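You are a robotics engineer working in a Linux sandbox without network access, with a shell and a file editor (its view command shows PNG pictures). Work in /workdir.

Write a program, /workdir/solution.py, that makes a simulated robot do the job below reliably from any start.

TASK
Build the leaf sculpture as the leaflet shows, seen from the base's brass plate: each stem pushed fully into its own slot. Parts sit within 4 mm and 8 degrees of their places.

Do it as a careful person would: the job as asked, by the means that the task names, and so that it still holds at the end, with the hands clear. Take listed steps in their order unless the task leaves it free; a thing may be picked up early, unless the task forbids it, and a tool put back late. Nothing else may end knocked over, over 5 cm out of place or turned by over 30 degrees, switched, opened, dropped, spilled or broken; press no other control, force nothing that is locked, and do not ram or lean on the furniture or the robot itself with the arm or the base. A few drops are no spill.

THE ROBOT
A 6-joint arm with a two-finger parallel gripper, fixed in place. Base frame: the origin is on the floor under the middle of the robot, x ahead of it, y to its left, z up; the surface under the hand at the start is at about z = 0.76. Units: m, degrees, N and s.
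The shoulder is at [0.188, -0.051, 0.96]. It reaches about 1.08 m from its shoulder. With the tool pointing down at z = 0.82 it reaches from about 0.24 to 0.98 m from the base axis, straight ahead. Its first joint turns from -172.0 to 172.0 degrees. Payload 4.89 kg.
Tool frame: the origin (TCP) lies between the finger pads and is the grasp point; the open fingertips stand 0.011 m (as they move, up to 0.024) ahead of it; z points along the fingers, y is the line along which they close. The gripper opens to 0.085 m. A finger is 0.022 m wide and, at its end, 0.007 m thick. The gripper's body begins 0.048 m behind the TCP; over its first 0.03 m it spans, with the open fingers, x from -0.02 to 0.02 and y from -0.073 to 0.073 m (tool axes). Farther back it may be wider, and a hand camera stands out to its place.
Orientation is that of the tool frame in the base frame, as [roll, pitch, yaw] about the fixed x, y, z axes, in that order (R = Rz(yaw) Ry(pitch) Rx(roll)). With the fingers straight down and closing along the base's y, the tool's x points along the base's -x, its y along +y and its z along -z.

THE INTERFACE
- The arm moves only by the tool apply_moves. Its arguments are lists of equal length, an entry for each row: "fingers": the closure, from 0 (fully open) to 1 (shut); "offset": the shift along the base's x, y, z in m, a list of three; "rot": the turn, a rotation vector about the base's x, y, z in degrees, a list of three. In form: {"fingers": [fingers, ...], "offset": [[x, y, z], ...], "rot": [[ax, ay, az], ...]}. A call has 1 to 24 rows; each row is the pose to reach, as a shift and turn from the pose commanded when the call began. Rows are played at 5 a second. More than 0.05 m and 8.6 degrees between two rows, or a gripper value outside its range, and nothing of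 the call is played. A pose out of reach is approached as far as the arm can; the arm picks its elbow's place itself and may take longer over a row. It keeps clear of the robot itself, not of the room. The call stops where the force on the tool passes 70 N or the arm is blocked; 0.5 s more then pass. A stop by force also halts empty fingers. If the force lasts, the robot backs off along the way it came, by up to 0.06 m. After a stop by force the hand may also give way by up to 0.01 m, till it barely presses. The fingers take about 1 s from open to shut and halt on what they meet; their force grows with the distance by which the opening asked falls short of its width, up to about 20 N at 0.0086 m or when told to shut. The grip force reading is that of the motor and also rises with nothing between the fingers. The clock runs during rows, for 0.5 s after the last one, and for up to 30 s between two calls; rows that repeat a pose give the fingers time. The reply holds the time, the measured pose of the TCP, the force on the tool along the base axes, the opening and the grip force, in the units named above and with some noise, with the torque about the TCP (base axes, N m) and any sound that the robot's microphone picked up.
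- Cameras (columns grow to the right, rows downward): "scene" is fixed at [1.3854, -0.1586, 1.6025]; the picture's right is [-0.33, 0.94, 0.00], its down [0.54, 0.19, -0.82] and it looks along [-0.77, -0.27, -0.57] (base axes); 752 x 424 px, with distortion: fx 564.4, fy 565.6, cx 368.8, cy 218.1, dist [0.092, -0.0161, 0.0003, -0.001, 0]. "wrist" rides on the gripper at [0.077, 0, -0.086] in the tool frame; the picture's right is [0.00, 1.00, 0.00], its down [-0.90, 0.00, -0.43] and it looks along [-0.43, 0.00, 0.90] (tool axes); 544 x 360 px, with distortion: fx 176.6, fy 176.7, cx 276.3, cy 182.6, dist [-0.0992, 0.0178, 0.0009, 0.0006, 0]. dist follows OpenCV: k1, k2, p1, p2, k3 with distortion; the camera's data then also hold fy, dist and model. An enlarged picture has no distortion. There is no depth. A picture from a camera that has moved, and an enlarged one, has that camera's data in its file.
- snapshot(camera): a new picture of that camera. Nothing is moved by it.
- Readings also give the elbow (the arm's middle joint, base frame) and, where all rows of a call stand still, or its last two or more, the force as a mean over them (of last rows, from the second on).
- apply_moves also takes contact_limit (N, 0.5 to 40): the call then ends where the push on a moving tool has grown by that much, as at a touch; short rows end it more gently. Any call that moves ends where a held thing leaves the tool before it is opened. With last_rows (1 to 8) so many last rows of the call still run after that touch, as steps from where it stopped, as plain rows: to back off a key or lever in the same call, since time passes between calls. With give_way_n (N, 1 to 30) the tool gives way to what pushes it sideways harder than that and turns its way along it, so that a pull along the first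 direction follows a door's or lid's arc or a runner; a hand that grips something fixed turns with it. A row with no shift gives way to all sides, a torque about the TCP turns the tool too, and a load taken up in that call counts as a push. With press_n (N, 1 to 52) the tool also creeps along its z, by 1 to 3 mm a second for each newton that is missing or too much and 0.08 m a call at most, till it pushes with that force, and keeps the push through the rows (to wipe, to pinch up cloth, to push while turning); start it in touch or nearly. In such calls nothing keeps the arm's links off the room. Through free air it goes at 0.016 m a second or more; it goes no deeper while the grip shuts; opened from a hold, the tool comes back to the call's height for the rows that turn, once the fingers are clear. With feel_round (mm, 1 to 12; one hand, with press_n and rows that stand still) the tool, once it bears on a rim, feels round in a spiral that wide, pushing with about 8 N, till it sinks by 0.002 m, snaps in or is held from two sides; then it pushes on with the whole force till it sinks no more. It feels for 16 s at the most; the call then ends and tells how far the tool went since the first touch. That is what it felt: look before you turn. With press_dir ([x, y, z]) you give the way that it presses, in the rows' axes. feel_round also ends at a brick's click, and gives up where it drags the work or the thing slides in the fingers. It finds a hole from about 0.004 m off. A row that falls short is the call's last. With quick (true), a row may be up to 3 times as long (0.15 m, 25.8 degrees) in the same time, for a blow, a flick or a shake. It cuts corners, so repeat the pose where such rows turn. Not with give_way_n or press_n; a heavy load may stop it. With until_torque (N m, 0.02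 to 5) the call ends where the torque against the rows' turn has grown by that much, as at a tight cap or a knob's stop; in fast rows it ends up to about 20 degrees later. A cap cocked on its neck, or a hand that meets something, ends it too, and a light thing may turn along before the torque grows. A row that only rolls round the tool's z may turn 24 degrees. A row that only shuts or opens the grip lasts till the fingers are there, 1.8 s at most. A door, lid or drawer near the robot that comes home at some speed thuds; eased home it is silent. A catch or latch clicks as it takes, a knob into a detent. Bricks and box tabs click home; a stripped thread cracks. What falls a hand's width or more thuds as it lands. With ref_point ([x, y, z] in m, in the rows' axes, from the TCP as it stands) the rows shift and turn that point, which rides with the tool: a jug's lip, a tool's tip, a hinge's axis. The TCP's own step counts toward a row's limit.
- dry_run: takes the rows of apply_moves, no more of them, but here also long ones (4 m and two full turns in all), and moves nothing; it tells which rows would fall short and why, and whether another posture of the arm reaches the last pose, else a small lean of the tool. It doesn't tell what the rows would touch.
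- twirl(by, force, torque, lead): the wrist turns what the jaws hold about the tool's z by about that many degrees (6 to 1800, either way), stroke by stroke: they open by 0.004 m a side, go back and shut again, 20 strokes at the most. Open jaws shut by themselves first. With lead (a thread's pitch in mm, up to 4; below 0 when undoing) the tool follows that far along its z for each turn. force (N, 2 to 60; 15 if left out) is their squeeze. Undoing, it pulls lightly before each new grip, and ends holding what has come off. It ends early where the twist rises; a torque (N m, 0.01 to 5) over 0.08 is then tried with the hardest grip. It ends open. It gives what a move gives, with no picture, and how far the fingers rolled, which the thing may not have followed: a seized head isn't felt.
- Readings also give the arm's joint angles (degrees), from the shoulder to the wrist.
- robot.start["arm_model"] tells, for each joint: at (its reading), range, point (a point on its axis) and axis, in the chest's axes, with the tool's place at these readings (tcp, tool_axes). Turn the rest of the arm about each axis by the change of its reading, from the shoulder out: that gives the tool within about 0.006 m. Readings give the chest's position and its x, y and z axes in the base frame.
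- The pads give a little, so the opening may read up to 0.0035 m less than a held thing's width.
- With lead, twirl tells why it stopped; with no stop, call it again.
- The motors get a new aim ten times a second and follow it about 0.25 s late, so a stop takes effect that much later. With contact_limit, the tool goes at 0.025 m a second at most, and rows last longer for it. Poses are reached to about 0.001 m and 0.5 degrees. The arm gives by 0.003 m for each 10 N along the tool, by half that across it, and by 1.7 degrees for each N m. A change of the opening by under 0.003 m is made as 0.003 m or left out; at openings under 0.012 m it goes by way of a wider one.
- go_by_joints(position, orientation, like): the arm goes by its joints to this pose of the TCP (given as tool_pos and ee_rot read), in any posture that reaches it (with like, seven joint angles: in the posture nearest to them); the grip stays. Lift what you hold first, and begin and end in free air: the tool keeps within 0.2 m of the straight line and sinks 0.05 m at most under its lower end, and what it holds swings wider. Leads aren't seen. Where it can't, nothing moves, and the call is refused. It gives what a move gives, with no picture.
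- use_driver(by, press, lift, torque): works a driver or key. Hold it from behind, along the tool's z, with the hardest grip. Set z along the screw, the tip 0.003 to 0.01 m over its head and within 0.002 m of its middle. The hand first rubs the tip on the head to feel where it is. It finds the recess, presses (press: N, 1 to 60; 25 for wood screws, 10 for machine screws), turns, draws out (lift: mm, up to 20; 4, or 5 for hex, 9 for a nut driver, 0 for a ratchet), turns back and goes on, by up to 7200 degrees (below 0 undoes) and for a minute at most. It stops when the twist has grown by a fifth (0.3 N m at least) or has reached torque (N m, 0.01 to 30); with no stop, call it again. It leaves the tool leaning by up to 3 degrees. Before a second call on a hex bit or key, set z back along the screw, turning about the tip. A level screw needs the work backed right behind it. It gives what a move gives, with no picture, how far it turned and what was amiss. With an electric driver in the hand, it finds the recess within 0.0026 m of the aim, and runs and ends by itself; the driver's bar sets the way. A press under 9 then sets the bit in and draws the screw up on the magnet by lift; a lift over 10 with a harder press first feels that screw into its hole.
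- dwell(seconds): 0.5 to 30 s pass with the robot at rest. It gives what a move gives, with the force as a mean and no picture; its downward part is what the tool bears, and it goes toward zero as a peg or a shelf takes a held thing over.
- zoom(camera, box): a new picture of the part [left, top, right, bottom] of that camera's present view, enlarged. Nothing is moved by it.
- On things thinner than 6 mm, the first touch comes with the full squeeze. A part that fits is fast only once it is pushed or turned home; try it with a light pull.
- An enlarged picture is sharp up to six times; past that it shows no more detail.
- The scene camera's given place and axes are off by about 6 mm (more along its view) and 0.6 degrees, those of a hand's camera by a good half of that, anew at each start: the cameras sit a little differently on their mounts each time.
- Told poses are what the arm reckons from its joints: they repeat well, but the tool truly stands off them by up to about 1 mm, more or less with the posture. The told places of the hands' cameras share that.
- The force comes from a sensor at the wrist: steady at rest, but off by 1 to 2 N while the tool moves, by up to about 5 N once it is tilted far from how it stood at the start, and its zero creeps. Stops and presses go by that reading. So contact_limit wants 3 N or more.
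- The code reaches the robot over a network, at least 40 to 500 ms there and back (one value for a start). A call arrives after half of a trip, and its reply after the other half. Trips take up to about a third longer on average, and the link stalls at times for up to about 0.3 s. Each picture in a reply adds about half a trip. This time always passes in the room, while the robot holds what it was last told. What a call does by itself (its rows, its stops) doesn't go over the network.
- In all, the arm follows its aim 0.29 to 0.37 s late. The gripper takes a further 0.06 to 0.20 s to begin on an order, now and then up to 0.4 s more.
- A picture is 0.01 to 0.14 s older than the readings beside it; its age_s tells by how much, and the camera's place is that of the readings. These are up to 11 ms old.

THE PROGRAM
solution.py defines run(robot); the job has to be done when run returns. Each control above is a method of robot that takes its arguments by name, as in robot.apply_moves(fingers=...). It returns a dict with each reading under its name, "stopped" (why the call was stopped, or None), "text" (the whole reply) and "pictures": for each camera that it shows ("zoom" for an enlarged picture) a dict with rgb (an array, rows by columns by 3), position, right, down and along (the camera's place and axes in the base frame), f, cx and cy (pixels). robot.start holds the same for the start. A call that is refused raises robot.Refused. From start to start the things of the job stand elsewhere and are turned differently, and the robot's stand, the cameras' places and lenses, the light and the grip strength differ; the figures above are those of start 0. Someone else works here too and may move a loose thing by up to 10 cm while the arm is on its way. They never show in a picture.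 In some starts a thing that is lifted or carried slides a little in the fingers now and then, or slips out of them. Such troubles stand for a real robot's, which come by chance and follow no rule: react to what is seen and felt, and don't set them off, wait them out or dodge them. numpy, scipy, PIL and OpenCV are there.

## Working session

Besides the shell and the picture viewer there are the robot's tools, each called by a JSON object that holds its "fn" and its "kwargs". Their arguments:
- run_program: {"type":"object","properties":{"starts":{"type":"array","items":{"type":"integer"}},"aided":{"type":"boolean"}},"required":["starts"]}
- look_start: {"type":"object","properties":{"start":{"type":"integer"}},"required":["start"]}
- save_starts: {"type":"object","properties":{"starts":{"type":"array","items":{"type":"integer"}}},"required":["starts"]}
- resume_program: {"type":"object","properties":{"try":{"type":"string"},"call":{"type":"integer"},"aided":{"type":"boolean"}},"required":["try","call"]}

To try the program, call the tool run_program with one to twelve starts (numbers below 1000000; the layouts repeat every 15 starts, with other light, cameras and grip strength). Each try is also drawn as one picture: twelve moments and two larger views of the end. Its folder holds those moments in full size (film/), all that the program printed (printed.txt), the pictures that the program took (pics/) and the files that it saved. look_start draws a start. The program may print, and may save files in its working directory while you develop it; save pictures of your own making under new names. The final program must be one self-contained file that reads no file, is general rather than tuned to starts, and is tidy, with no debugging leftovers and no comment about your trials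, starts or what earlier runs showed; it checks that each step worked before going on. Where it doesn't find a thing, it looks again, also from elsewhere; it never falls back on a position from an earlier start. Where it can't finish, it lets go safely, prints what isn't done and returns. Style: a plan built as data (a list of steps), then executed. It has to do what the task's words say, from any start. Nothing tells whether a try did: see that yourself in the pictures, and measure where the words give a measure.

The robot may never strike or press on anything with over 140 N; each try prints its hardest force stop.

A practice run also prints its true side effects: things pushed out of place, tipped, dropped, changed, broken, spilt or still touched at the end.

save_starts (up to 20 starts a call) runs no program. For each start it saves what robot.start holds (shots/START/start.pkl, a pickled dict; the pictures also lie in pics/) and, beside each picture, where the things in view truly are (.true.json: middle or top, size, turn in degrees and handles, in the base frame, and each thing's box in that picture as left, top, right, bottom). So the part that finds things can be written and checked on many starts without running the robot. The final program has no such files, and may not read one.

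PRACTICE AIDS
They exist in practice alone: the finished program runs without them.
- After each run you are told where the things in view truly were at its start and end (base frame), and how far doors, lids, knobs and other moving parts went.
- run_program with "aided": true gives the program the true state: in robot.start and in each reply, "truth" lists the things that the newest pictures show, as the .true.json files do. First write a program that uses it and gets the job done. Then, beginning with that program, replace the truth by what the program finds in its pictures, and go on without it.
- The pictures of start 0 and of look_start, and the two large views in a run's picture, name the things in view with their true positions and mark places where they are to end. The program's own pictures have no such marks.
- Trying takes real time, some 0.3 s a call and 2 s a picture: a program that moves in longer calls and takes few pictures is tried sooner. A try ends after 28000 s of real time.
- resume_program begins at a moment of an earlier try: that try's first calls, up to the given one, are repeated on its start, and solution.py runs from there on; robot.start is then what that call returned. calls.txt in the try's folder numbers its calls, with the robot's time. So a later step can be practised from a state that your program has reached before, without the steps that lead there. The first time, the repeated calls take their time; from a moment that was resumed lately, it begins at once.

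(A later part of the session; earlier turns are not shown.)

```bash
cd /workdir; cat src/a_basics.py src/b_hand.py src/c_arm.py
```

```text
import copy
import itertools
from contextlib import suppress
from dataclasses import dataclass, replace
from functools import cached_property, lru_cache

import cv2
import numpy as np
from scipy import ndimage
from scipy.optimize import least_squares
from scipy.spatial import ConvexHull, cKDTree
from scipy.spatial.transform import Rotation

# ---------------------------------------------------------------------------
# Geometry. A pose is a 4 x 4 matrix; lengths are in m and angles in degrees.
# ---------------------------------------------------------------------------

EX, EY, UP = np.eye(3)


def unit(v):
    v = np.asarray(v, float)
    return v / np.linalg.norm(v, axis=-1, keepdims=True)


def heading(angle):
    return np.array([np.cos(np.radians(angle)), np.sin(np.radians(angle)), 0.0])


def bearing(v):
    return np.degrees(np.arctan2(v[1], v[0]))


def turn(axis, angle):
    return Rotation.from_rotvec(unit(axis) * angle, degrees=True).as_matrix()


def axes(z, x):
    """The rotation with this z axis whose x axis is nearest to x."""
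    z = unit(z)
    x = unit(x - np.dot(x, z) * z)
    return np.column_stack([x, np.cross(z, x), z])


def pose(position=(0, 0, 0), rotation=np.eye(3)):
    t = np.eye(4)
    t[:3, :3], t[:3, 3] = rotation, position
    return t


def inverse(t):
    return pose(-t[:3, :3].T @ t[:3, 3], t[:3, :3].T)


def apply(t, points):
    return np.asarray(points, float) @ t[:3, :3].T + t[:3, 3]


def shifted(t, shift):
    return pose(t[:3, 3] + shift, t[:3, :3])


def nudge(six):
    """The small motion with this shift and rotation vector (in radians)."""
    return pose(six[:3], cv2.Rodrigues(np.asarray(six[3:], float))[0])


def turn_between(a, b):
    return Rotation.from_matrix(b[:3, :3] @ a[:3, :3].T).as_rotvec(degrees=True)


def is_near(a, b, shift, angle):
    return np.linalg.norm((a - b)[:3, 3]) < shift and np.linalg.norm(turn_between(a, b)) < angle


def box(x, y, z):
    return np.array(list(itertools.product(x, y, z)), float)


# ---------------------------------------------------------------------------
# The hand, as convex parts in the tool frame
# ---------------------------------------------------------------------------

PAD_HALF_WIDTH = 0.011


def fingertip(opening):
    """How far the fingertips stand ahead of the TCP."""
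    return -0.0325 + np.sqrt(0.057 ** 2 - (opening / 2 - 0.006) ** 2)


def finger_parts(opening):
    """Pad, finger and linkage on the +y side."""
    h, t, share = opening / 2, fingertip(opening), opening / 0.085
    knuckle_y, knuckle_z = 0.064 + 0.006 * share, -0.064 - 0.022 * share
    ankle = [(h, t - 0.037), (h + 0.015, t - 0.037), (h + 0.035, t - 0.046)]
    links = [(h, t - 0.055), (h + 0.038, t - 0.052), (knuckle_y, knuckle_z),
             (knuckle_y, knuckle_z - 0.01), (0.04, -0.1), (0.004, -0.1)]
    return [box((-0.011, 0.011), (h, h + 0.007), (t - 0.038, t)),
            box((-0.009, 0.009), (h, h + 0.0145), (t - 0.045, t - 0.006)),
            np.array([(x, y, z) for x in (-0.0135, 0.0135) for y, z in ankle + links[:2]]),
            np.array([(x, y, z) for x in (-0.0195, 0.0195) for y, z in links])]


def body_parts():
    """Palm, housing, cable box, camera and the camera's strut."""
    rim = [0.042 * heading(a)[:2] for a in range(0, 360, 45)]
    lens = box(*[(-0.015, 0.015)] * 3) @ turn(EY, -25.5).T + [0.082, 0, -0.0985]
    return [box((-0.02, 0.02), (-0.03, 0.03), (-0.1, -0.048)),
            np.array([(x, y, z) for x, y in rim for z in (-0.2, -0.1)]),
            box((-0.054, -0.028), (-0.018, 0.018), (-0.124, -0.084)),
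            lens,
            np.vstack([box((0.03,), (-0.007, 0.007), (-0.128, -0.112)),
                       box((0.075,), (-0.007, 0.007), (-0.112, -0.096))])]


class Solid:
    """Convex parts, for the distance of points from them."""

    def __init__(self, parts):
        faces = [np.unique(ConvexHull(part).equations.round(6), axis=0) for part in parts]
        self.corners = np.vstack(parts)
        self.faces = np.vstack(faces).astype(np.float32)
        self.firsts = np.cumsum([0] + [len(f) for f in faces[:-1]])

    def distance(self, points):
        """At most the true distance; below zero inside."""
        over = self.faces[:, :3] @ np.asarray(points, np.float32).T + self.faces[:, 3:]
        return np.min([part.max(0) for part in np.split(over, self.firsts[1:])], axis=0)


@lru_cache(maxsize=None)
def hand_solids(opening):
    """The fingers on the +y side, and the rest of the hand."""
    parts = finger_parts(opening)
    return Solid(parts[:2]), Solid(parts[2:] + body_parts())


def hand_gaps(tool, opening, points, radii):
    """How far beads are from the fingers, and from the rest of the hand."""
    local = apply(inverse(tool), points)
    local[:, 1] = abs(local[:, 1])
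    return [solid.distance(local) - radii for solid in hand_solids(opening)]


# ---------------------------------------------------------------------------
# The arm
# ---------------------------------------------------------------------------

SPARE = 1.0


class Kinematics:
    """Closed-form joints of the six-joint arm, elbow up and wrist not flipped."""

    # The robot's mast limits the swing of the first joint, by the lean of the second and by how far out the wrist is.
    LEAST_BY_LEAN = (11, 17, 24, 42, 46, 50, 56), (-113.5, -107.5, -107.5, -115.5, -119, -124, -142)
    LEAST_BY_WRIST = (0.275, 0.3, 0.32, 0.335, 0.36), (-105, -107, -109.5, -113, -140)
    MOST_BY_LEAN = (-25, -19, -15, -2, 3), (29, 37, 66, 96, 118)
    # The last four joints keep within these angles, clear of straight and of folded postures.
    EASY = np.array([(-180, 180), (-180, 180), (8, 156), (-6, 231), (14, 166), (-180, 180)])

    def __init__(self, start):
        model = start["arm_model"]
        real = [k for k, axis in enumerate(model["axis"]) if np.any(axis)]
        point = np.array(model["point"])[real]
        across, last = np.array(model["axis"])[[real[1], real[5]]]
        self.limits = np.clip(np.array(model["range"])[real] + [1, -1], *self.EASY.T[..., None])
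        self.origin = np.array(start["chest position"]) + point[0]

        def flat(v):
            return np.linalg.norm(v - across * (v @ across))

        self.upper, self.fore = flat(point[2] - point[1]), flat(point[3] - point[2])
        self.side = (point[4] - point[0]) @ across
        self.reach = (np.array(model["tcp"]) - point[4]) @ last
        self.link = np.linalg.norm(np.array(model["tcp"]) - self.reach * last - point[4])
        self.barred = []  # postures that the arm has turned out not to reach

    def solve(self, tool):
        """The joints for a pose of the tool, or None where it is out of reach."""
        x, z = tool[:3, 0], tool[:3, 2]
        centre = tool[:3, 3] - self.reach * z - self.origin
        radius = np.hypot(centre[0], centre[1])
        if radius < self.side + 0.03:
            return None
        swing = bearing(centre) - np.degrees(np.arcsin(self.side / radius))
        out, across = heading(swing), heading(swing + 90)
        link = unit(np.cross(z, across))
        wrist = centre - self.link * link
        r, h = wrist @ out, wrist[2]
        cosine = (r * r + h * h - self.upper ** 2 - self.fore ** 2) / (2 * self.upper * self.fore)
        if abs(cosine) > 1:
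            return None
        elbow = np.arccos(cosine)
        lift = np.arctan2(r, h) - np.arctan2(self.fore * np.sin(elbow), self.upper + self.fore * cosine)
        pitch = np.arctan2(-link[2], link @ out)
        yaw = np.arccos(np.clip(z @ across, -1, 1))
        roll = np.arctan2(np.cross(-link, x) @ z, -link @ x)
        return np.array([swing, *np.degrees([lift, elbow, lift + elbow - pitch, yaw, roll])])

    def joints(self, tool, spare=0.0):
        """As solve, but only for a posture that is within the arm's range, with some degrees to spare."""
        q = self.solve(tool)
        if q is None or np.any(q < self.limits[:, 0] + 2 * spare) or np.any(q > self.limits[:, 1] - 2 * spare):
            return None
        if self.overswing(q, spare) or any(np.all(abs(q - other) < [3, 3, 6, 15, 15, 60]) for other in self.barred):
            return None
        return q

    def overswing(self, q, spare):
        out = np.sin(np.radians([q[1], q[1] + q[2]])) @ [self.upper, self.fore]
        least = max(np.interp(q[1], *self.LEAST_BY_LEAN), np.interp(out, *self.LEAST_BY_WRIST))
        return q[0] - min(max(q[0], least + spare), np.interp(q[1], *self.MOST_BY_LEAN) - spare)

    def swung(self, tool, angle):
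        return pose(self.origin, turn(UP, angle)) @ shifted(tool, -self.origin)

    def off_mast(self, tool, spare=SPARE):
        """This pose, swung as far as it takes to keep some degrees from the mast."""
        q = self.solve(tool)
        return tool if q is None else self.swung(tool, -self.overswing(q, spare + 0.01))

    def nearby(self, tool, yaws=(0,), partner=np.eye(4)):
        """This pose, or one that is a little nearer, farther or turned, that is in reach with its partner."""
        out = unit((tool[:3, 3] - self.origin) * [1, 1, 0])
        for shift, sign, yaw in itertools.product(np.arange(0, 0.3, 0.015), (-1, 1), yaws):
            trial = pose(tool[:3, 3] + sign * shift * out, turn(UP, yaw) @ tool[:3, :3])
            trial = self.off_mast(self.off_mast(trial @ partner) @ inverse(partner))
            a, b = self.joints(trial, SPARE), self.joints(trial @ partner, SPARE)
            if a is not None and b is not None and abs(a - b).max() < 40:
                return trial
        return None

    def chain(self, q):
        """The places of shoulder, elbow and wrist joints, and the tool's pose."""
        out, across = heading(q[0]), heading(q[0] + 90)

        def leaning(angle):
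            return out * np.sin(np.radians(angle)) + UP * np.cos(np.radians(angle))

        elbow = self.origin + self.upper * leaning(q[1])
        wrist = elbow + self.fore * leaning(q[1] + q[2])
        link = leaning(q[1] + q[2] - q[3] + 90)
        centre = wrist + self.side * across + self.link * link
        z = turn(-link, q[4] - 90) @ np.cross(across, link)
        places = np.array([self.origin + self.side * across, elbow + self.side * across, elbow,
                           wrist, wrist + self.side * across, centre])
        return places, pose(centre + self.reach * z, axes(z, turn(z, q[5]) @ -link))


class Blocked(Exception):
    """A step went otherwise than planned."""


class Arm:
    ROW_SHIFT, ROW_TURN, ROWS, FULL_OPENING = 0.045, 8.0, 22, 0.085

    def __init__(self, robot):
        self.robot, self.reading = robot, robot.start
        self.kinematics = Kinematics(robot.start)
        self.closure = 0.0

    @property
    def pose(self):
        rotation = Rotation.from_euler("xyz", self.reading["ee_rot"], degrees=True)
        return pose(self.reading["tool_pos"], rotation.as_matrix())

    @property
    def opening(self):
        return self.reading["grip_width"]

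    @property
    def force(self):
        return np.array(self.reading["ft_force"])

    def parts(self):
        """Convex solids round the hand and the links, as they stand."""
        fingers = [part * [1, side, 1] for part in finger_parts(max(self.opening, 0)) for side in (1, -1)]
        places = self.kinematics.chain(self.kinematics.solve(self.pose))[0]
        ball = 0.072 * unit(np.delete(box(*[(-1, 0, 1)] * 3), 13, axis=0))
        links = [np.vstack([a + ball, b + ball]) for a, b in zip(places, places[1:])]
        return [apply(self.pose, part) for part in fingers + body_parts()], links

    def set_opening(self, opening):
        """Choose the opening that the next rows will ask for."""
        self.closure = float(np.clip(1 - opening / self.FULL_OPENING, 0, 1))

    def rows_between(self, a, b, pace=1.0):
        """Poses from a to b: in a straight line, turning as the joints would."""
        qa, qb = self.kinematics.solve(a), self.kinematics.solve(b)
        whole = turn_between(a, b)
        by_joints = qa is not None and qb is not None and max(np.linalg.norm(whole), abs(qa[5] - qb[5])) > 25
        shift = b[:3, 3] - a[:3, 3]
        angle = max(np.linalg.norm(whole), abs(qa[5] - qb[5] - qa[0] + qb[0]) if by_joints else 0)
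        count = int(max(np.linalg.norm(shift) / self.ROW_SHIFT, angle / self.ROW_TURN) / pace) + 1
        for _ in range(6):
            rows = []
            for t in np.arange(1, count) / count:
                if by_joints:
                    rotation = self.kinematics.chain(qa + (qb - qa) * t)[1][:3, :3]
                else:
                    rotation = Rotation.from_rotvec(whole * t, degrees=True).as_matrix() @ a[:3, :3]
                rows.append(pose(a[:3, 3] + shift * t, rotation))
            rows.append(b)
            widest = max(np.linalg.norm(turn_between(p, q)) for p, q in zip([a] + rows, rows))
            if widest <= self.ROW_TURN * pace:
                return rows
            count += 1 + int(count * min(widest / (self.ROW_TURN * pace) - 1, 0.5))
        raise Blocked("no smooth way between two poses")

    def rows_by_joints(self, a, b, pace):
        """Poses from a to b as the joints would go, keeping off the mast."""
        kinematics, rows = self.kinematics, [a]
        fine = [kinematics.off_mast(kinematics.chain(q)[1], 0.3)
                for q in np.linspace(kinematics.solve(a), kinematics.solve(b), 250)[1:-1]] + [b]
        for row, following in zip(fine, fine[1:]):
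            if not is_near(rows[-1], following, pace * self.ROW_SHIFT, pace * self.ROW_TURN):
                rows.append(row)
        return rows[1:] + [b]

    def ways(self, a, b):
        """The ways from a to b that keep within reach, each as poses that lie half a row apart."""
        for between in (self.rows_between, self.rows_by_joints):
            rows = between(a, b, 0.5)
            if all(self.kinematics.joints(row) is not None for row in rows[1:-1]):
                yield rows

    def play(self, rows, **options):
        """Go through these poses; tells why the arm stopped short, or None."""
        origin = self.pose
        for first in range(0, len(rows), self.ROWS):
            part = rows[first:first + self.ROWS]
            self.reading = self.robot.apply_moves(
                fingers=[self.closure] * len(part),
                offset=[(row[:3, 3] - origin[:3, 3]).tolist() for row in part],
                rot=[turn_between(origin, row).tolist() for row in part], **options)
            if self.reading["stopped"]:
                return self.reading["stopped"]
            origin = part[-1]
            if "out of reach" in self.reading["text"] and not is_near(self.pose, origin, 0.002, 1.0):
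                self.kinematics.barred.append(self.kinematics.solve(self.pose))
                raise Blocked("the arm can't reach there")
        return None

    def follow(self, rows, **options):
        """Go through free air along these poses and come to rest."""
        stop = self.play(rows + rows[-1:], **options)
        if stop:
            raise Blocked(stop)

    def go(self, goal, pace=0.25):
        self.follow(self.rows_between(self.pose, goal, pace))

    def feel(self, near, far, limit):
        """Go to one pose and creep on to the other, but stop at a touch; tells whether there was one."""
        rows = self.rows_between(self.pose, near, 0.15) + self.rows_between(near, far, 0.025)
        return self.play(rows + rows[-1:], contact_limit=limit) is not None

    def grip(self, opening):
        self.set_opening(opening)
        self.play([self.pose] * 2)
```

```bash
cd /workdir; cat src/i_space.py
```

```text
# ---------------------------------------------------------------------------
# Grasps, and the room that the robot has for them
# ---------------------------------------------------------------------------

STAND_OFF, LIFT, CLIMB_STEP = 0.045, 0.04, 0.02
INLAND = 0.13  # how far within the table's edge a stem is best carried


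@lru_cache(maxsize=None)
def hand_points(opening):
    """Points on the fingers, and on the rest of the hand."""
    def skin(parts, spacing):
        points = np.vstack([np.linspace(a, b, int(np.linalg.norm(b - a) / spacing) + 2) for part in parts
                            for face in part[ConvexHull(part).simplices] for a, b in itertools.combinations(face, 2)])
        return points[np.unique((points / spacing).round(), axis=0, return_index=True)[1]]

    parts = [part * [1, side, 1] for part in finger_parts(opening) for side in (1, -1)]
    return np.vstack([skin(parts[:4], 0.005), *parts[:4]]), skin(parts[4:] + body_parts(), 0.012)


@dataclass(frozen=True, eq=False)
class Grasp:
    tool: np.ndarray  # the tool's pose in the stem's frame
    width: float  # of what comes between the pads
    spare: float  # how much shallower it may be
    cost: float
    key: tuple
    grounded: bool = False  # whether the fingertips are to go down till they touch

    @property
    def manner(self):
        return self.key[0], *self.key[3:]

    def opening(self, margin):
        return self.width and round(self.width + (0.012 if margin > 0.002 else 0.007), 3)


def pinch(place, roll, pitch, flip, depth):
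    """The tool's pose in a stem's frame, with the pads' foremost corner so deep past its axis at this place.

    The fingers close across the leaf at roll 0 and lean over it at a pitch above 0; with flip 1 the
    camera is on the tenon's side.
    """
    side, sine, cosine = heading(roll + 90), np.sin(np.radians(pitch)), np.cos(np.radians(pitch))
    z, x = -side * cosine - UP * sine, side * sine - UP * cosine
    tips = UP * place - side * depth + np.sign(pitch) * PAD_HALF_WIDTH * x
    return pose(tips - z * fingertip(0.006), axes(z, flip * x))


def flange_pinch(roll, offset, flip):
    """The tool's pose in a stem's frame, to pinch the collar by its faces with the fingertips on the tenon."""
    side, across = heading(roll + 90), heading(roll)
    tips = UP * (TENON + COLLAR_TOP) / 2 + side * (abs(side) @ [0.006, 0.0035, 0]) + across * offset
    return pose(tips + side * fingertip(0.004), axes(-side, flip * across))


@lru_cache(maxsize=None)
def shank_places(length, roll, pitch, depth):
    """Places on the shank where the pads fit between collar and leaf, with the play at each."""
    points, radii, shank = stem_beads(length)
    places = np.arange(COLLAR_TOP + 0.002, length - LEAF, 0.001)
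    moved = (points[~shank] - places[:, None, None] * UP).reshape(-1, 3)
    gaps = [hand_gaps(pinch(0, roll, pitch, 1, depth), opening, moved, np.tile(radii[~shank], len(places)))
            for opening in (0.006, 0.018)]
    play = np.min(gaps, axis=(0, 1)).reshape(len(places), -1).min(1)
    good = np.flatnonzero(play >= max(min(play.max() - 0.0002, 0.004), 0.0012))
    if not len(good):
        return []
    count = int(np.ptp(places[good]) / 0.012) + 1
    chosen = good[np.linspace(0, len(good) - 1, count).astype(int)] if count > 1 else good[[len(good) // 2]]
    return list(zip(places[chosen], play[chosen]))


@lru_cache(maxsize=None)
def grasps_at_roll(length, roll, upright, heavy):
    """The ways to hold a stem with the fingers closing along this direction.

    A pinch on shank or collar has to be near the point of balance, or the stem turns in it.
    """
    balance, lever = 0.55 * length - 0.004, 0.034 if heavy else 0.06
    kinds = []
    askew = abs((roll + 45) % 90 - 45)
    flat = abs((roll + 90) % 180 - 90) < 45
    for pitch, depth in itertools.product((45, 35, 55, 25, 65, 0, -20, -35, -50), (0.008, 0.005)):
        for place, play in shank_places(length, roll, pitch, depth):
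            cost = abs(pitch - 45) / 40 + 100 * max(0.004 - play, 0) + (depth < 0.006) / 5
            cost += abs(place - balance + (0.01 if heavy else 0.02)) / (3 * lever)
            cost += 60 * max(abs(place - balance) - 0.6 * lever, 0)
            kinds.append(("shank", place, pitch, depth, 0.006, depth - 0.0025, cost))
    if askew < 16 and not flat:
        for pitch in (90, 70, 50) if upright else (0, 25, -25, 45):
            depth = 0.011 if upright else 0.008
            kinds.append(("leaf", length - 0.03, pitch, depth, 0.004, depth + 0.008, 1.0 + abs(pitch - 90) / 90))
    if askew < 21 and not upright:
        for pitch in (0, 25, -25):
            width = 0.018 if flat else 0.013
            kinds.append(("collar", 0.017 + pitch / 5000, pitch, 0.006, width, 0.006, 2.5 + abs(pitch) / 50))
            if flat:
                kinds.append(("edges", length - 0.033, pitch, 0.006, 0.036, 0.0055, 3.5 + abs(pitch) / 50))
    grasps = []
    for flip in (1, -1):
        grasps += [Grasp(pinch(place, roll, pitch, flip, depth), width, spare, cost + 0.9 * (flip < 0),
                         (kind, round(place / 0.025), round(roll / 90), pitch, flip))
                   for kind, place, pitch, depth, width, spare, cost in kinds
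                   if abs(place - balance) < lever or kind == "leaf"]
        corner = np.sign(heading(roll + 90)) * [0.009, 0.0065, 0] @ heading(roll)
        for offset in () if upright else (0, 0.009, -0.009):
            if askew < 6 or offset * corner >= 0:
                grasps.append(Grasp(flange_pinch(roll, offset, flip), 0.004, 0.0005, 4.5 + 50 * abs(offset),
                                    ("flange", offset, round(roll / 90), 0, flip), grounded=True))
    points, radii, _ = stem_beads(length)
    return [grasp for grasp in grasps if hand_gaps(grasp.tool, grasp.width, points, radii)[1].min() > 0.002]


def grasps_for(stem, at):
    """The ways to hold a stem that lies or stands so, the better first."""
    upright = is_upright(at)
    level = 0 if upright else 5 * round((bearing(at[2, :2]) - 90) / 5)
    rolls = [q + k for q in range(0, 360, 90) for k in (0, 20, -20)] if upright else (0, 10, -10, 20, -20)
    grasps = [replace(grasp, cost=grasp.cost + abs((roll + 45) % 90 - 45) / 12)
              for roll in rolls for grasp in grasps_at_roll(stem.length, (level + roll) % 360, upright, stem.heavy)]
    return sorted(grasps, key=lambda grasp: grasp.cost)


def presses_for(stem):
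    """The ways to set the shut fingertips on the leaf or the collar of a lying stem, the better first."""
    across, presses = stem.pose[:3, 0], []
    spots = [(stem.length - 0.031, aside, 0.002, 0.018, 60 * abs(aside)) for aside in (0, 0.007, -0.007)]
    for place, aside, half_thickness, half_width, cost in spots + [(0.018, 0, 0.0065, 0.009, 1.0)]:
        height = half_thickness + (half_width - half_thickness) * abs(across[2])
        top = apply(stem.pose, place * UP) + aside * across * [1, 1, 0] + height * UP
        for lean, yaw in itertools.product((0, 15, -15, 30, -30), range(0, 360, 30)):
            rotation = turn(UP, yaw) @ turn(EY, 180 + lean)
            tool = pose(top - rotation @ [-np.sign(lean) * PAD_HALF_WIDTH, 0, fingertip(0)], rotation)
            presses.append(Grasp(inverse(stem.pose) @ tool, 0.0, 0.0, cost + abs(lean) / 60,
                                 ("press", place + aside, yaw // 90, lean, 1)))
    return sorted(presses, key=lambda press: press.cost)


class Space:
    """The room that boards, clutter and some stems leave, less a margin."""

    STEP = 0.0015

    def __init__(self, kinematics, clutter, boards, stems, margin):
        self.kinematics, self.clutter, self.boards = kinematics, clutter, boards
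        self.margin, self.spare = margin, 700 * margin
        coarse = clutter.chart
        self.chart = Chart([coarse.corner, coarse.places(np.array(coarse.size) - 1)], 0.0, self.STEP)
        things = cv2.warpAffine(clutter.heights, np.eye(2, 3) * coarse.step / self.STEP, self.chart.size,
                                flags=cv2.INTER_NEAREST)
        ground = np.zeros_like(things)
        for board in boards:
            outline = cv2.convexHull(self.chart.cells(board.corners()).round().astype(np.int32))
            cv2.fillConvexPoly(ground, outline, board.size[2])
        beads = np.vstack([np.zeros((0, 5))] + [
            np.column_stack([apply(s.pose, points), radii, np.full(len(radii), is_upright(s.pose))])
            for s in stems for points, radii, _ in [stem_beads(s.length)]])
        self.beads, tops = beads[:, :3], np.zeros_like(things)
        high = (beads[:, 4] > 0) | (beads[:, 2] > TABLE + 0.05)
        self.points, self.radii = beads[high, :3], beads[high, 3]
        for heights, some in ((tops, beads[high]), (ground, beads[~high])):
            for way in [0 * UP] + [heading(a) for a in range(0, 360, 45)]:
                rims = some[:, :3] + (some[:, 3:4] - self.STEP / 2) * way
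                np.maximum.at(heights, self.index(rims), some[:, 2] + some[:, 3] - TABLE)
        self.fine = self.grown(np.maximum(ground, things + 0.003 * (things > 0)), margin)
        self.rough = np.maximum(self.grown(ground, 0.003 + margin), self.grown(things, 0.006 + 2 * margin))
        self.all = np.max([ground, things, tops], axis=0)
        self.wide, self.far = self.grown(self.all, 0.012 + 2 * margin), self.grown(self.all, 0.06)

    def grown(self, heights, margin):
        cells = int(margin / self.STEP + 0.5)
        shape = cv2.MORPH_ELLIPSE if cells < 6 else cv2.MORPH_RECT
        return cv2.dilate(heights, cv2.getStructuringElement(shape, (2 * cells + 1,) * 2))

    def index(self, points):
        cells = np.clip(self.chart.cells(points) + 0.5, 0, np.array(self.chart.size) - 1).astype(int)
        return cells[..., 1], cells[..., 0]

    def above(self, heights, points):
        """How far these points keep above a map of heights."""
        return (points[..., 2] - TABLE - heights[self.index(points)]).min(-1)

    def arm_clear(self, tool, spare=None):
        q = self.kinematics.joints(tool, self.spare if spare is None else spare)
        if q is None:
            return False
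        places = self.kinematics.chain(q)[0][2:]
        return self.above(self.far, np.linspace(places[:-1], places[1:], 5).reshape(-1, 3)) > 0.06

    def hand_clear(self, tool, opening, upwards=0.0):
        """Whether there is room for the hand at this pose, and for so far above it."""
        fingers, body = (apply(tool, points) for points in hand_points(opening))
        if self.above(self.fine, fingers) < 0 or self.above(self.rough, body) < 0.003 + self.margin:
            return False
        rises = np.arange(0, upwards + 0.001, 0.012)
        points = (self.points - rises[:, None, None] * UP).reshape(-1, 3)
        near = np.linalg.norm(points - apply(tool, -0.07 * UP), axis=1) < 0.14
        if near.any():
            fingers, body = hand_gaps(tool, opening, points[near], np.tile(self.radii, len(rises))[near])
            if fingers.min() < self.margin or body.min() < self.margin + 0.001:
                return False
        return self.arm_clear(tool)

    def workable(self, tool, grasp):
        """Whether the open hand can come and go along its axis, and the shut one from above."""
        opening = grasp.opening(self.margin)
        return (all(self.hand_clear(tool @ pose(-k * UP), opening) for k in (0, STAND_OFF / 2, STAND_OFF))
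                and self.arm_clear(shifted(tool, LIFT * UP))
                and self.hand_clear(tool, grasp.width, 0.16)
                and self.hand_clear(tool @ pose(-STAND_OFF * UP), opening, 0.16))

    def eased(self, at, grasp, most):
        """The tool's pose for a stem at this pose, raised by up to so much to clear the fingers; or None."""
        tool = at @ grasp.tool
        rise = max(0.0005 - self.above(self.fine, apply(tool, hand_points(grasp.opening(self.margin))[0])), 0)
        tool = shifted(tool, rise * UP)
        return tool if rise <= most and self.workable(tool, grasp) else None

    def fitted(self, at, grasp):
        """This grasp on a stem at this pose, made as shallow as it has to be; or None."""
        tool = self.eased(at, grasp, grasp.spare)
        if tool is None:
            return None
        return replace(grasp, tool=inverse(at) @ tool, grounded=grasp.grounded or tool[2, 3] > (at @ grasp.tool)[2, 3])

    def stem_clear(self, stem, at):
        """Whether a stem can be lowered to stand at this pose."""
        points = apply(at, stem_beads(stem.length)[0])[:, :2]
        return not len(self.beads) or cKDTree(self.beads[:, :2]).query(points)[0].min() > 0.006

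    def load_clear(self, points):
        near = len(self.points) and cKDTree(self.points).query(points)[0].min() < 0.008 + self.margin
        return not near and self.above(self.rough, points) > 0.004

    def in_sight(self, tool, opening, points, eye):
        """The share of these points that neither the robot nor anything else hides from the eye."""
        rays = (points[:, None] + np.geomspace(0.004, 0.9, 60)[:, None] * unit(eye - points)[:, None]).reshape(-1, 3)
        places = self.kinematics.chain(self.kinematics.solve(tool))[0]
        links = cKDTree(np.linspace(places[:-1], places[1:], 10).reshape(-1, 3)).query(rays)[0] - 0.09
        room = np.min([*hand_gaps(tool, opening, rays, 0.004), links, self.above(self.all, rays[:, None])], axis=0)
        return (room.reshape(len(points), -1).min(1) > 0).mean()

    def is_high(self, tool, body):
        """Whether these points in the tool's frame are well above all that is near them."""
        return self.above(self.wide, apply(tool, body)) > 0.008 + 2 * self.margin

    def shortfall(self, tool, load):
        """How much nearer to the table's edge a load is than it should be."""
        return max(INLAND - self.clutter.inland(apply(tool, load)).min(), 0) if len(load) else 0

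    def inward_steps(self, tool, body, load):
        """Steps up and in from the table's edge that are free for a load, the better first."""
        shortfall = self.shortfall(tool, load)
        if shortfall < 0.015 or not self.is_high(tool, body):
            return []
        steps = [0.036 * heading(angle) + CLIMB_STEP * UP for angle in range(0, 360, 30)]
        gains = [shortfall - self.shortfall(shifted(tool, step), load) for step in steps]
        return [steps[k] for k in np.argsort(gains)[::-1] if gains[k] > 0.014
                and all(self.is_high(shifted(tool, share * steps[k]), body) for share in (0.5, 1))]

    def climb(self, tool, opening, load):
        """Poses that lead up from this one as far as there is room and reach: straight, or with a load inwards."""
        poses, out = [tool], bearing(tool[:3, 3] - self.kinematics.origin)
        body = np.vstack([*hand_points(opening), load])
        steps = [CLIMB_STEP * UP] + [far * heading(out + angle) + CLIMB_STEP * UP
                                     for far in (0.008, 0.016, 0.03) for angle in (180, 0, 90, 270)]
        while poses[-1][2, 3] < TABLE + 0.55:
            for step in self.inward_steps(poses[-1], body, load) + steps:
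                higher = self.kinematics.off_mast(shifted(poses[-1], step), self.spare)
                plumb = not len(load) or np.linalg.norm((higher - tool)[:2, 3]) < 0.003
                if (is_near(higher, poses[-1], Arm.ROW_SHIFT, Arm.ROW_TURN) and self.hand_clear(higher, opening)
                        and (plumb or self.load_clear(apply(higher, load)))):
                    poses.append(higher)
                    break
            else:
                break
        return poses

    def route(self, arm, a, b, opening, load):
        """The poses up from a and across, and those down to b, with these points in the hand; or None."""
        body = np.vstack([*hand_points(opening), load])
        climbs = [self.climb(end, opening, load) for end in (a, b)]
        heights = np.arange(max(a[2, 3], b[2, 3]), max(climb[-1][2, 3] for climb in climbs) + 0.01, CLIMB_STEP)
        inland = max(end[2, 3] + 0.55 * self.shortfall(end, load) for end in (a, b))
        for z in sorted(heights, key=lambda height: height < inland - CLIMB_STEP / 2):
            up, down = ([step for step in climb if step[2, 3] < z + CLIMB_STEP / 2] for climb in climbs)
            if self.is_high(up[-1], body) and self.is_high(down[-1], body):
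                for rows in arm.ways(up[-1], down[-1]):
                    if all(self.is_high(row, body) for row in rows) and all(self.arm_clear(row, 0.0) for row in rows[1:-1]):
                        return up[1:] + up[-1:] + rows[1::2] + down[-1:], down[-2::-1]
        return None
```

```bash
cd /workdir; cat src/l_work.py src/m_run.py
```

```text
# ---------------------------------------------------------------------------
# Taking stems and putting them down
# ---------------------------------------------------------------------------

class Dropped(Blocked):
    """The stem has left the fingers."""


class Builder:
    TOUCH, RIM_PUSH, HOME_PUSH = 4.0, 5.0, 12.0
    # How far a held stem may be off, along and about its axes with y across the pads, and how it may have slid
    FIRM, LOOSE = (0.0012, 0.0006, 0.0012, 0.01, 0.025, 0.12), (0.004, 0.0006, 0.004, 0.01, 0.1, 0.2)
    SLIDES = sorted(((along, angle) for along in range(-18, 19, 6) for angle in range(-98, 99, 7)
                     if abs(angle) < 30 or not along), key=lambda slide: np.hypot(*slide))
    # Where the tenon feels for its hole, one try after the other
    ASIDES = 0.001 * np.vstack([np.zeros((3, 2)), [far * heading(angle)[:2] for far, first in ((1.3, 0), (1.8, 45), (2.7, 0))
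                                                   for angle in range(first, 360, 90)]])

    def __init__(self, robot):
        self.arm = Arm(robot)
        self.table = Table(robot, self.arm)
        self.stems = {stem.name: stem for stem in self.table.stems}
        self.due, self.sought = [], None
        self.grasp, self.gripped, self.opening = None, None, None

    def survey(self):
        self.table.survey()

    def let_go(self):
        """Open the fingers a little and draw them away along their length."""
        arm = self.arm
        arm.grip(self.opening)
        self.table.in_hand = None
        arm.go(arm.kinematics.off_mast(arm.pose @ pose(-STAND_OFF * UP), 0.0))

    def approach(self, move):
        """Bring the open hand before a stem; tells whether it still lies as planned."""
        table, stem, planned = self.table, move.stem, move.stem.pose
        self.opening = move.grasp.opening(move.margin)
        table.travel(planned @ move.grasp.tool @ pose(-STAND_OFF * UP), self.opening)
        if not table.confirm(stem) and stem is not self.sought:
            table.search(stem.beads.mean(0), [stem])
            self.sought = stem
            return False
        self.sought = None
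        return stem.shift_from(planned) < 0.005

    def take(self, stem, grasp):
        """Grip a stem and lift it."""
        arm, table, tool = self.arm, self.table, stem.pose @ grasp.tool
        if grasp.grounded:
            near, far = shifted(tool, 0.003 * UP), shifted(tool, -0.0025 * UP)
        else:
            near, far = tool @ pose(-0.004 * UP), tool
        arm.go(near @ pose((0.004 - STAND_OFF) * UP))
        if arm.feel(near, far, self.TOUCH):
            if np.linalg.norm((arm.pose - tool)[:3, 3]) > 0.004:
                self.let_go()
                raise Blocked("the fingers met something on their way")
            arm.go(shifted(arm.pose, 0.0005 * UP))
        arm.grip(0.0)
        if abs(arm.opening - grasp.width) > 0.003:
            self.let_go()
            raise Blocked("the fingers did not close on the stem")
        origin, tool, self.gripped = stem.pose, arm.pose, inverse(stem.pose) @ arm.pose
        if grasp.key[0] in ("leaf", "collar", "edges"):
            self.gripped = pose(rotation=turn(UP, 45 - (bearing(self.gripped[:, 1]) + 45) % 90)) @ self.gripped
        table.in_hand, self.grasp = stem, replace(grasp, tool=self.gripped)
        table.ease(arm.kinematics.off_mast(shifted(arm.pose, LIFT * UP), 0.0))
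        self.see_held(table.glance(stem))
        if not is_upright(origin) and stem.pose[:3, 2] @ origin[:3, 2] < np.cos(np.radians(10)):
            self.lower(tool)
            stem.pose = origin
            self.let_go()
            raise Blocked("it turns in the fingers")

    def draw(self, move):
        """Set the fingertips lightly on a stem and draw it along the table."""
        arm, stem = self.arm, move.stem
        tool, shift = stem.pose @ move.grasp.tool, (move.place.pose - stem.pose)[:3, 3] * [1, 1, 0]
        stem.failed.add(move.grasp.key[:3])
        arm.go(shifted(tool, 0.012 * UP))
        if arm.feel(shifted(tool, 0.006 * UP), shifted(tool, -0.003 * UP), self.TOUCH):
            rows = arm.rows_between(arm.pose, shifted(arm.pose, shift), 0.13)
            arm.play([arm.pose] * 2 + rows, press_n=self.TOUCH, press_dir=[0, 0, -1])
            stem.pose = shifted(stem.pose, (arm.pose - tool)[:3, 3] * [1, 1, 0])
        arm.go(shifted(arm.pose, 0.012 * UP))
        arm.go(arm.kinematics.off_mast(arm.pose @ pose((0.012 - STAND_OFF) * UP), 0.0))
        if not self.table.confirm(stem):
            self.table.search(stem.beads.mean(0), [stem])

    def check_grip(self):
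        if self.table.in_hand and self.arm.opening < 0.0015:
            raise Dropped("the stem slipped out of the fingers")

    def see_held(self, views):
        """Find how the stem sits in the fingers; tells whether the views leave no doubt."""
        self.check_grip()
        stem, tool = self.table.in_hand, self.arm.pose
        pinched = apply(self.gripped, (fingertip(0.006) - 0.005) * UP)[2]
        pivot = pose(pinched * UP, turn(UP, bearing(self.gripped[:, 1]) - 90))
        expected = stem.pose = tool @ inverse(self.gripped)
        firm = stem.fit(views, self.FIRM, pivot, WELL_SEEN)
        best, at, sure = firm, stem.pose if firm > SEEN else expected, firm > LIKELY
        for along, angle in self.SLIDES:
            stem.pose = expected @ pivot @ pose(along / 1000 * UP, turn(EY, angle)) @ inverse(pivot)
            score = stem.fit(views, self.LOOSE, pivot)
            if score > max(firm + 0.08, LIKELY, best):
                sure = min(stem.support([view]) for view in views) > SEEN
                if sure or score > max(firm + 0.2, WELL_SEEN):
                    best, at, self.gripped = score, stem.pose, inverse(stem.pose) @ tool
            if best > WELL_SEEN:
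                break
        stem.pose, self.grasp = at, replace(self.grasp, tool=inverse(at) @ tool)
        return sure

    def aim(self, place):
        """Look at the held stem and at its hole together; tells whether the views leave no doubt."""
        table, stem = self.table, self.table.in_hand
        stem.pose = self.arm.pose @ inverse(self.grasp.tool)
        views = table.glance(stem, apply(place.pose, box((-0.05, 0.05), (-0.02, 0.02), (TENON,))), 0.0004)
        self.check_grip()
        if not table.register(place.board, views):
            table.search(place.pose[:3, 3])
            raise Blocked("the hole is not where it was")
        return self.see_held(views)

    def room_at(self, place, most):
        """The tool's pose to let go of the held stem there, up to so far short; chooses the opening for that."""
        for margin in (MARGINS[1], 0.0):
            tool = self.table.space(margin).eased(place.pose, self.grasp, most)
            if tool is not None:
                self.opening = self.grasp.opening(margin)
                return tool
        raise Blocked("held so, it leaves no room for the hand")

    def insert(self, place):
        """Push the held stem fully into a hole."""
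        arm, table, stem = self.arm, self.table, self.table.in_hand

        def over(height, aside=(0, 0)):
            return place.pose @ pose([*aside, TENON + height]) @ self.grasp.tool

        def depth(held):
            return TENON - (inverse(place.pose) @ arm.pose @ inverse(held))[2, 3]

        sure, shown, misses = True, -np.inf, 0
        for attempt in range(len(self.ASIDES)):
            if misses == 2 and shown < 0 or not sure and attempt > shown + 3:
                table.show()
                if self.see_held(table.glance(stem)):
                    self.gripped = self.grasp.tool
                shown = attempt
            if attempt in (0, shown):
                self.room_at(place, 0.002)
                table.travel(over(0.025))
                sure = self.aim(place)
                if not sure and shown < 0:
                    continue
            self.room_at(place, 0.002)
            table.ease(over(0.006))
            sure, aside = self.aim(place), self.ASIDES[misses]
            self.room_at(place, 0.002)
            table.ease(over(0.004, aside))
            touched = arm.feel(over(0.003, aside), over(-0.003, aside), self.RIM_PUSH)
            self.check_grip()
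            if not touched or depth(self.grasp.tool) > 0.001:
                arm.feel(over(0.003 - TENON, aside), over(-0.006 - TENON, aside), self.HOME_PUSH)
                sure = self.aim(place)
                if stem.shift_from(place.pose) < 0.008 and depth(self.grasp.tool) > TENON - 0.0025:
                    return
            misses += 1
            if depth(self.grasp.tool) < -0.0015:  # it met the top early, so it has slid down in the fingers
                self.gripped, misses = shifted(self.gripped, -depth(self.gripped) * UP), min(misses, 1)
            stem.pose = arm.pose @ inverse(self.grasp.tool)
            table.ease(shifted(arm.pose, (max(depth(self.grasp.tool), 0) + 0.008) * UP))
        raise Blocked("it would not go into its hole")

    def lower(self, tool):
        """Lower the held stem till it rests, at the most to just under this pose of the tool."""
        self.arm.feel(shifted(tool, 0.004 * UP), shifted(tool, -0.002 * UP), self.TOUCH)
        self.check_grip()
        self.arm.go(shifted(self.arm.pose, 0.0007 * UP))

    def leave(self, at):
        """Let go of the held stem, and see that it stays at this pose."""
        table, stem = self.table, self.table.in_hand
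        stem.pose, stem.failed = at, set()
        self.let_go()
        if not table.confirm(stem):
            table.search(stem.beads.mean(0), [stem])

    def put(self, move):
        """Put the held stem in its place; failing that, where it is best taken up again."""
        arm, table, stem = self.arm, self.table, move.stem
        for attempt in range(3):
            place = move.place
            try:
                if place.board:
                    self.insert(place)
                else:
                    tool = self.room_at(place, 0.012)
                    table.travel(shifted(tool, 0.025 * UP))
                    self.lower(tool)
                stem.detours += [place.board] * (place.board is not table.base)
                return self.leave(place.pose)
            except Blocked as trouble:
                self.check_grip()
                if not table.in_hand:
                    raise
                print(f"{stem.name} stem: {trouble}")
            table.ease(arm.kinematics.off_mast(shifted(arm.pose, 0.02 * UP), 0.0))
            if not self.see_held(table.glance(stem)):
                table.show()
                self.see_held(table.glance(stem))
            again = attempt == 0 and place.board is table.base
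            move = best_move(table, stem, self.grasp, again, place.pose[None, :3, 3])[1]
            if place.board and not (move and move.place.board is table.base):
                stem.unsuited.add(self.grasp.manner)
            if not move:
                break
        raise Blocked("held so, it has no good place")

    def carry_out(self, move):
        table, stem = self.table, move.stem
        try:
            if not self.approach(move):
                return
            if move.grasp.key[0] == "press":
                self.draw(move)
            else:
                self.take(stem, move.grasp)
                self.put(move)
        except Blocked as trouble:
            print(f"{stem.name} stem: {trouble}")
            if not table.in_hand:
                stem.failed.add(move.grasp.key[:3])
            elif self.arm.opening > 0.0015:
                self.set_down()
            table.in_hand = None
            table.search(stem.beads.mean(0), [stem])

    def set_down(self):
        """Lower the held stem as it is onto a free part of the table, and let go of it."""
        arm, table, stem = self.arm, self.table, self.table.in_hand
        spots = Planner(table.space(MARGINS[0]), stem).spots((0,))
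        with suppress(Blocked):
            table.hover([apply(spot.pose, stem.length / 2 * UP) for spot in spots[:12]])
        low = shifted(arm.pose, (TABLE - 0.005 - stem.beads[:, 2].min()) * UP)
        arm.feel(low, low, self.TOUCH)
        stem.pose = arm.pose @ inverse(self.grasp.tool)
        self.let_go()

    def seat(self, names):
        """Seat these stems, and any of the earlier ones that is not in its slot; tells whether all are."""
        table, fruitless = self.table, 0
        self.due += [self.stems[name] for name in names]
        wanted = self.due
        for _ in range(30):
            wanted = [stem for stem in wanted + [s for s in self.due if s not in wanted] if not stem.is_home()]
            if not wanted:
                return True
            move = choose_move(table, wanted)
            if move:
                wanted.sort(key=lambda stem: stem is not move.stem)
                self.carry_out(move)
            elif fruitless < 3:
                fruitless += 1
                for stem in table.stems:
                    stem.failed, stem.unsuited = set(), set()
                table.survey()
            else:
                break
        print(f"No way was found to seat: {', '.join(stem.name for stem in wanted)}")
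        return False

    def inspect(self):
        """Look the sculpture over from both sides, and mend what is amiss."""
        table = self.table
        for _ in range(3):
            table.search(table.base.pose[:3, 3], table.stems)
            if all(stem.is_home() for stem in table.stems) or not self.seat([]):
                return

    def let_go_safely(self):
        """Set down what is held, and draw the hand clear."""
        if self.table.in_hand:
            self.set_down()
        self.table.rise()


# ---------------------------------------------------------------------------
# The plan
# ---------------------------------------------------------------------------

# The leaflet's design, from left to right as seen from the brass plate
SLOTS = ["short gold", "tall black", "medium green", "tall gold", "short black",
         "tall green", "medium gold", "short green", "medium black"]

PLAN = [
    (Builder.survey,),
    (Builder.seat, ["short gold", "short black", "short green"]),
    (Builder.seat, ["medium green", "medium gold", "medium black"]),
    (Builder.seat, ["tall black", "tall gold", "tall green"]),
    (Builder.inspect,),
]


def run(robot):
    builder = Builder(robot)
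    for slot, name in enumerate(SLOTS):
        builder.stems[name].slot = slot
    for steps in (PLAN, [(Builder.let_go_safely,)]):
        try:
            for step, *arguments in steps:
                step(builder, *arguments)
        except (Blocked, robot.Refused) as trouble:
            print(f"Stopped: {trouble}")
    undone = [name for name in SLOTS if not builder.stems[name].is_home()]
    print(f"Not in their slots: the {', '.join(undone)} stems." if undone else "The sculpture is built.")
```

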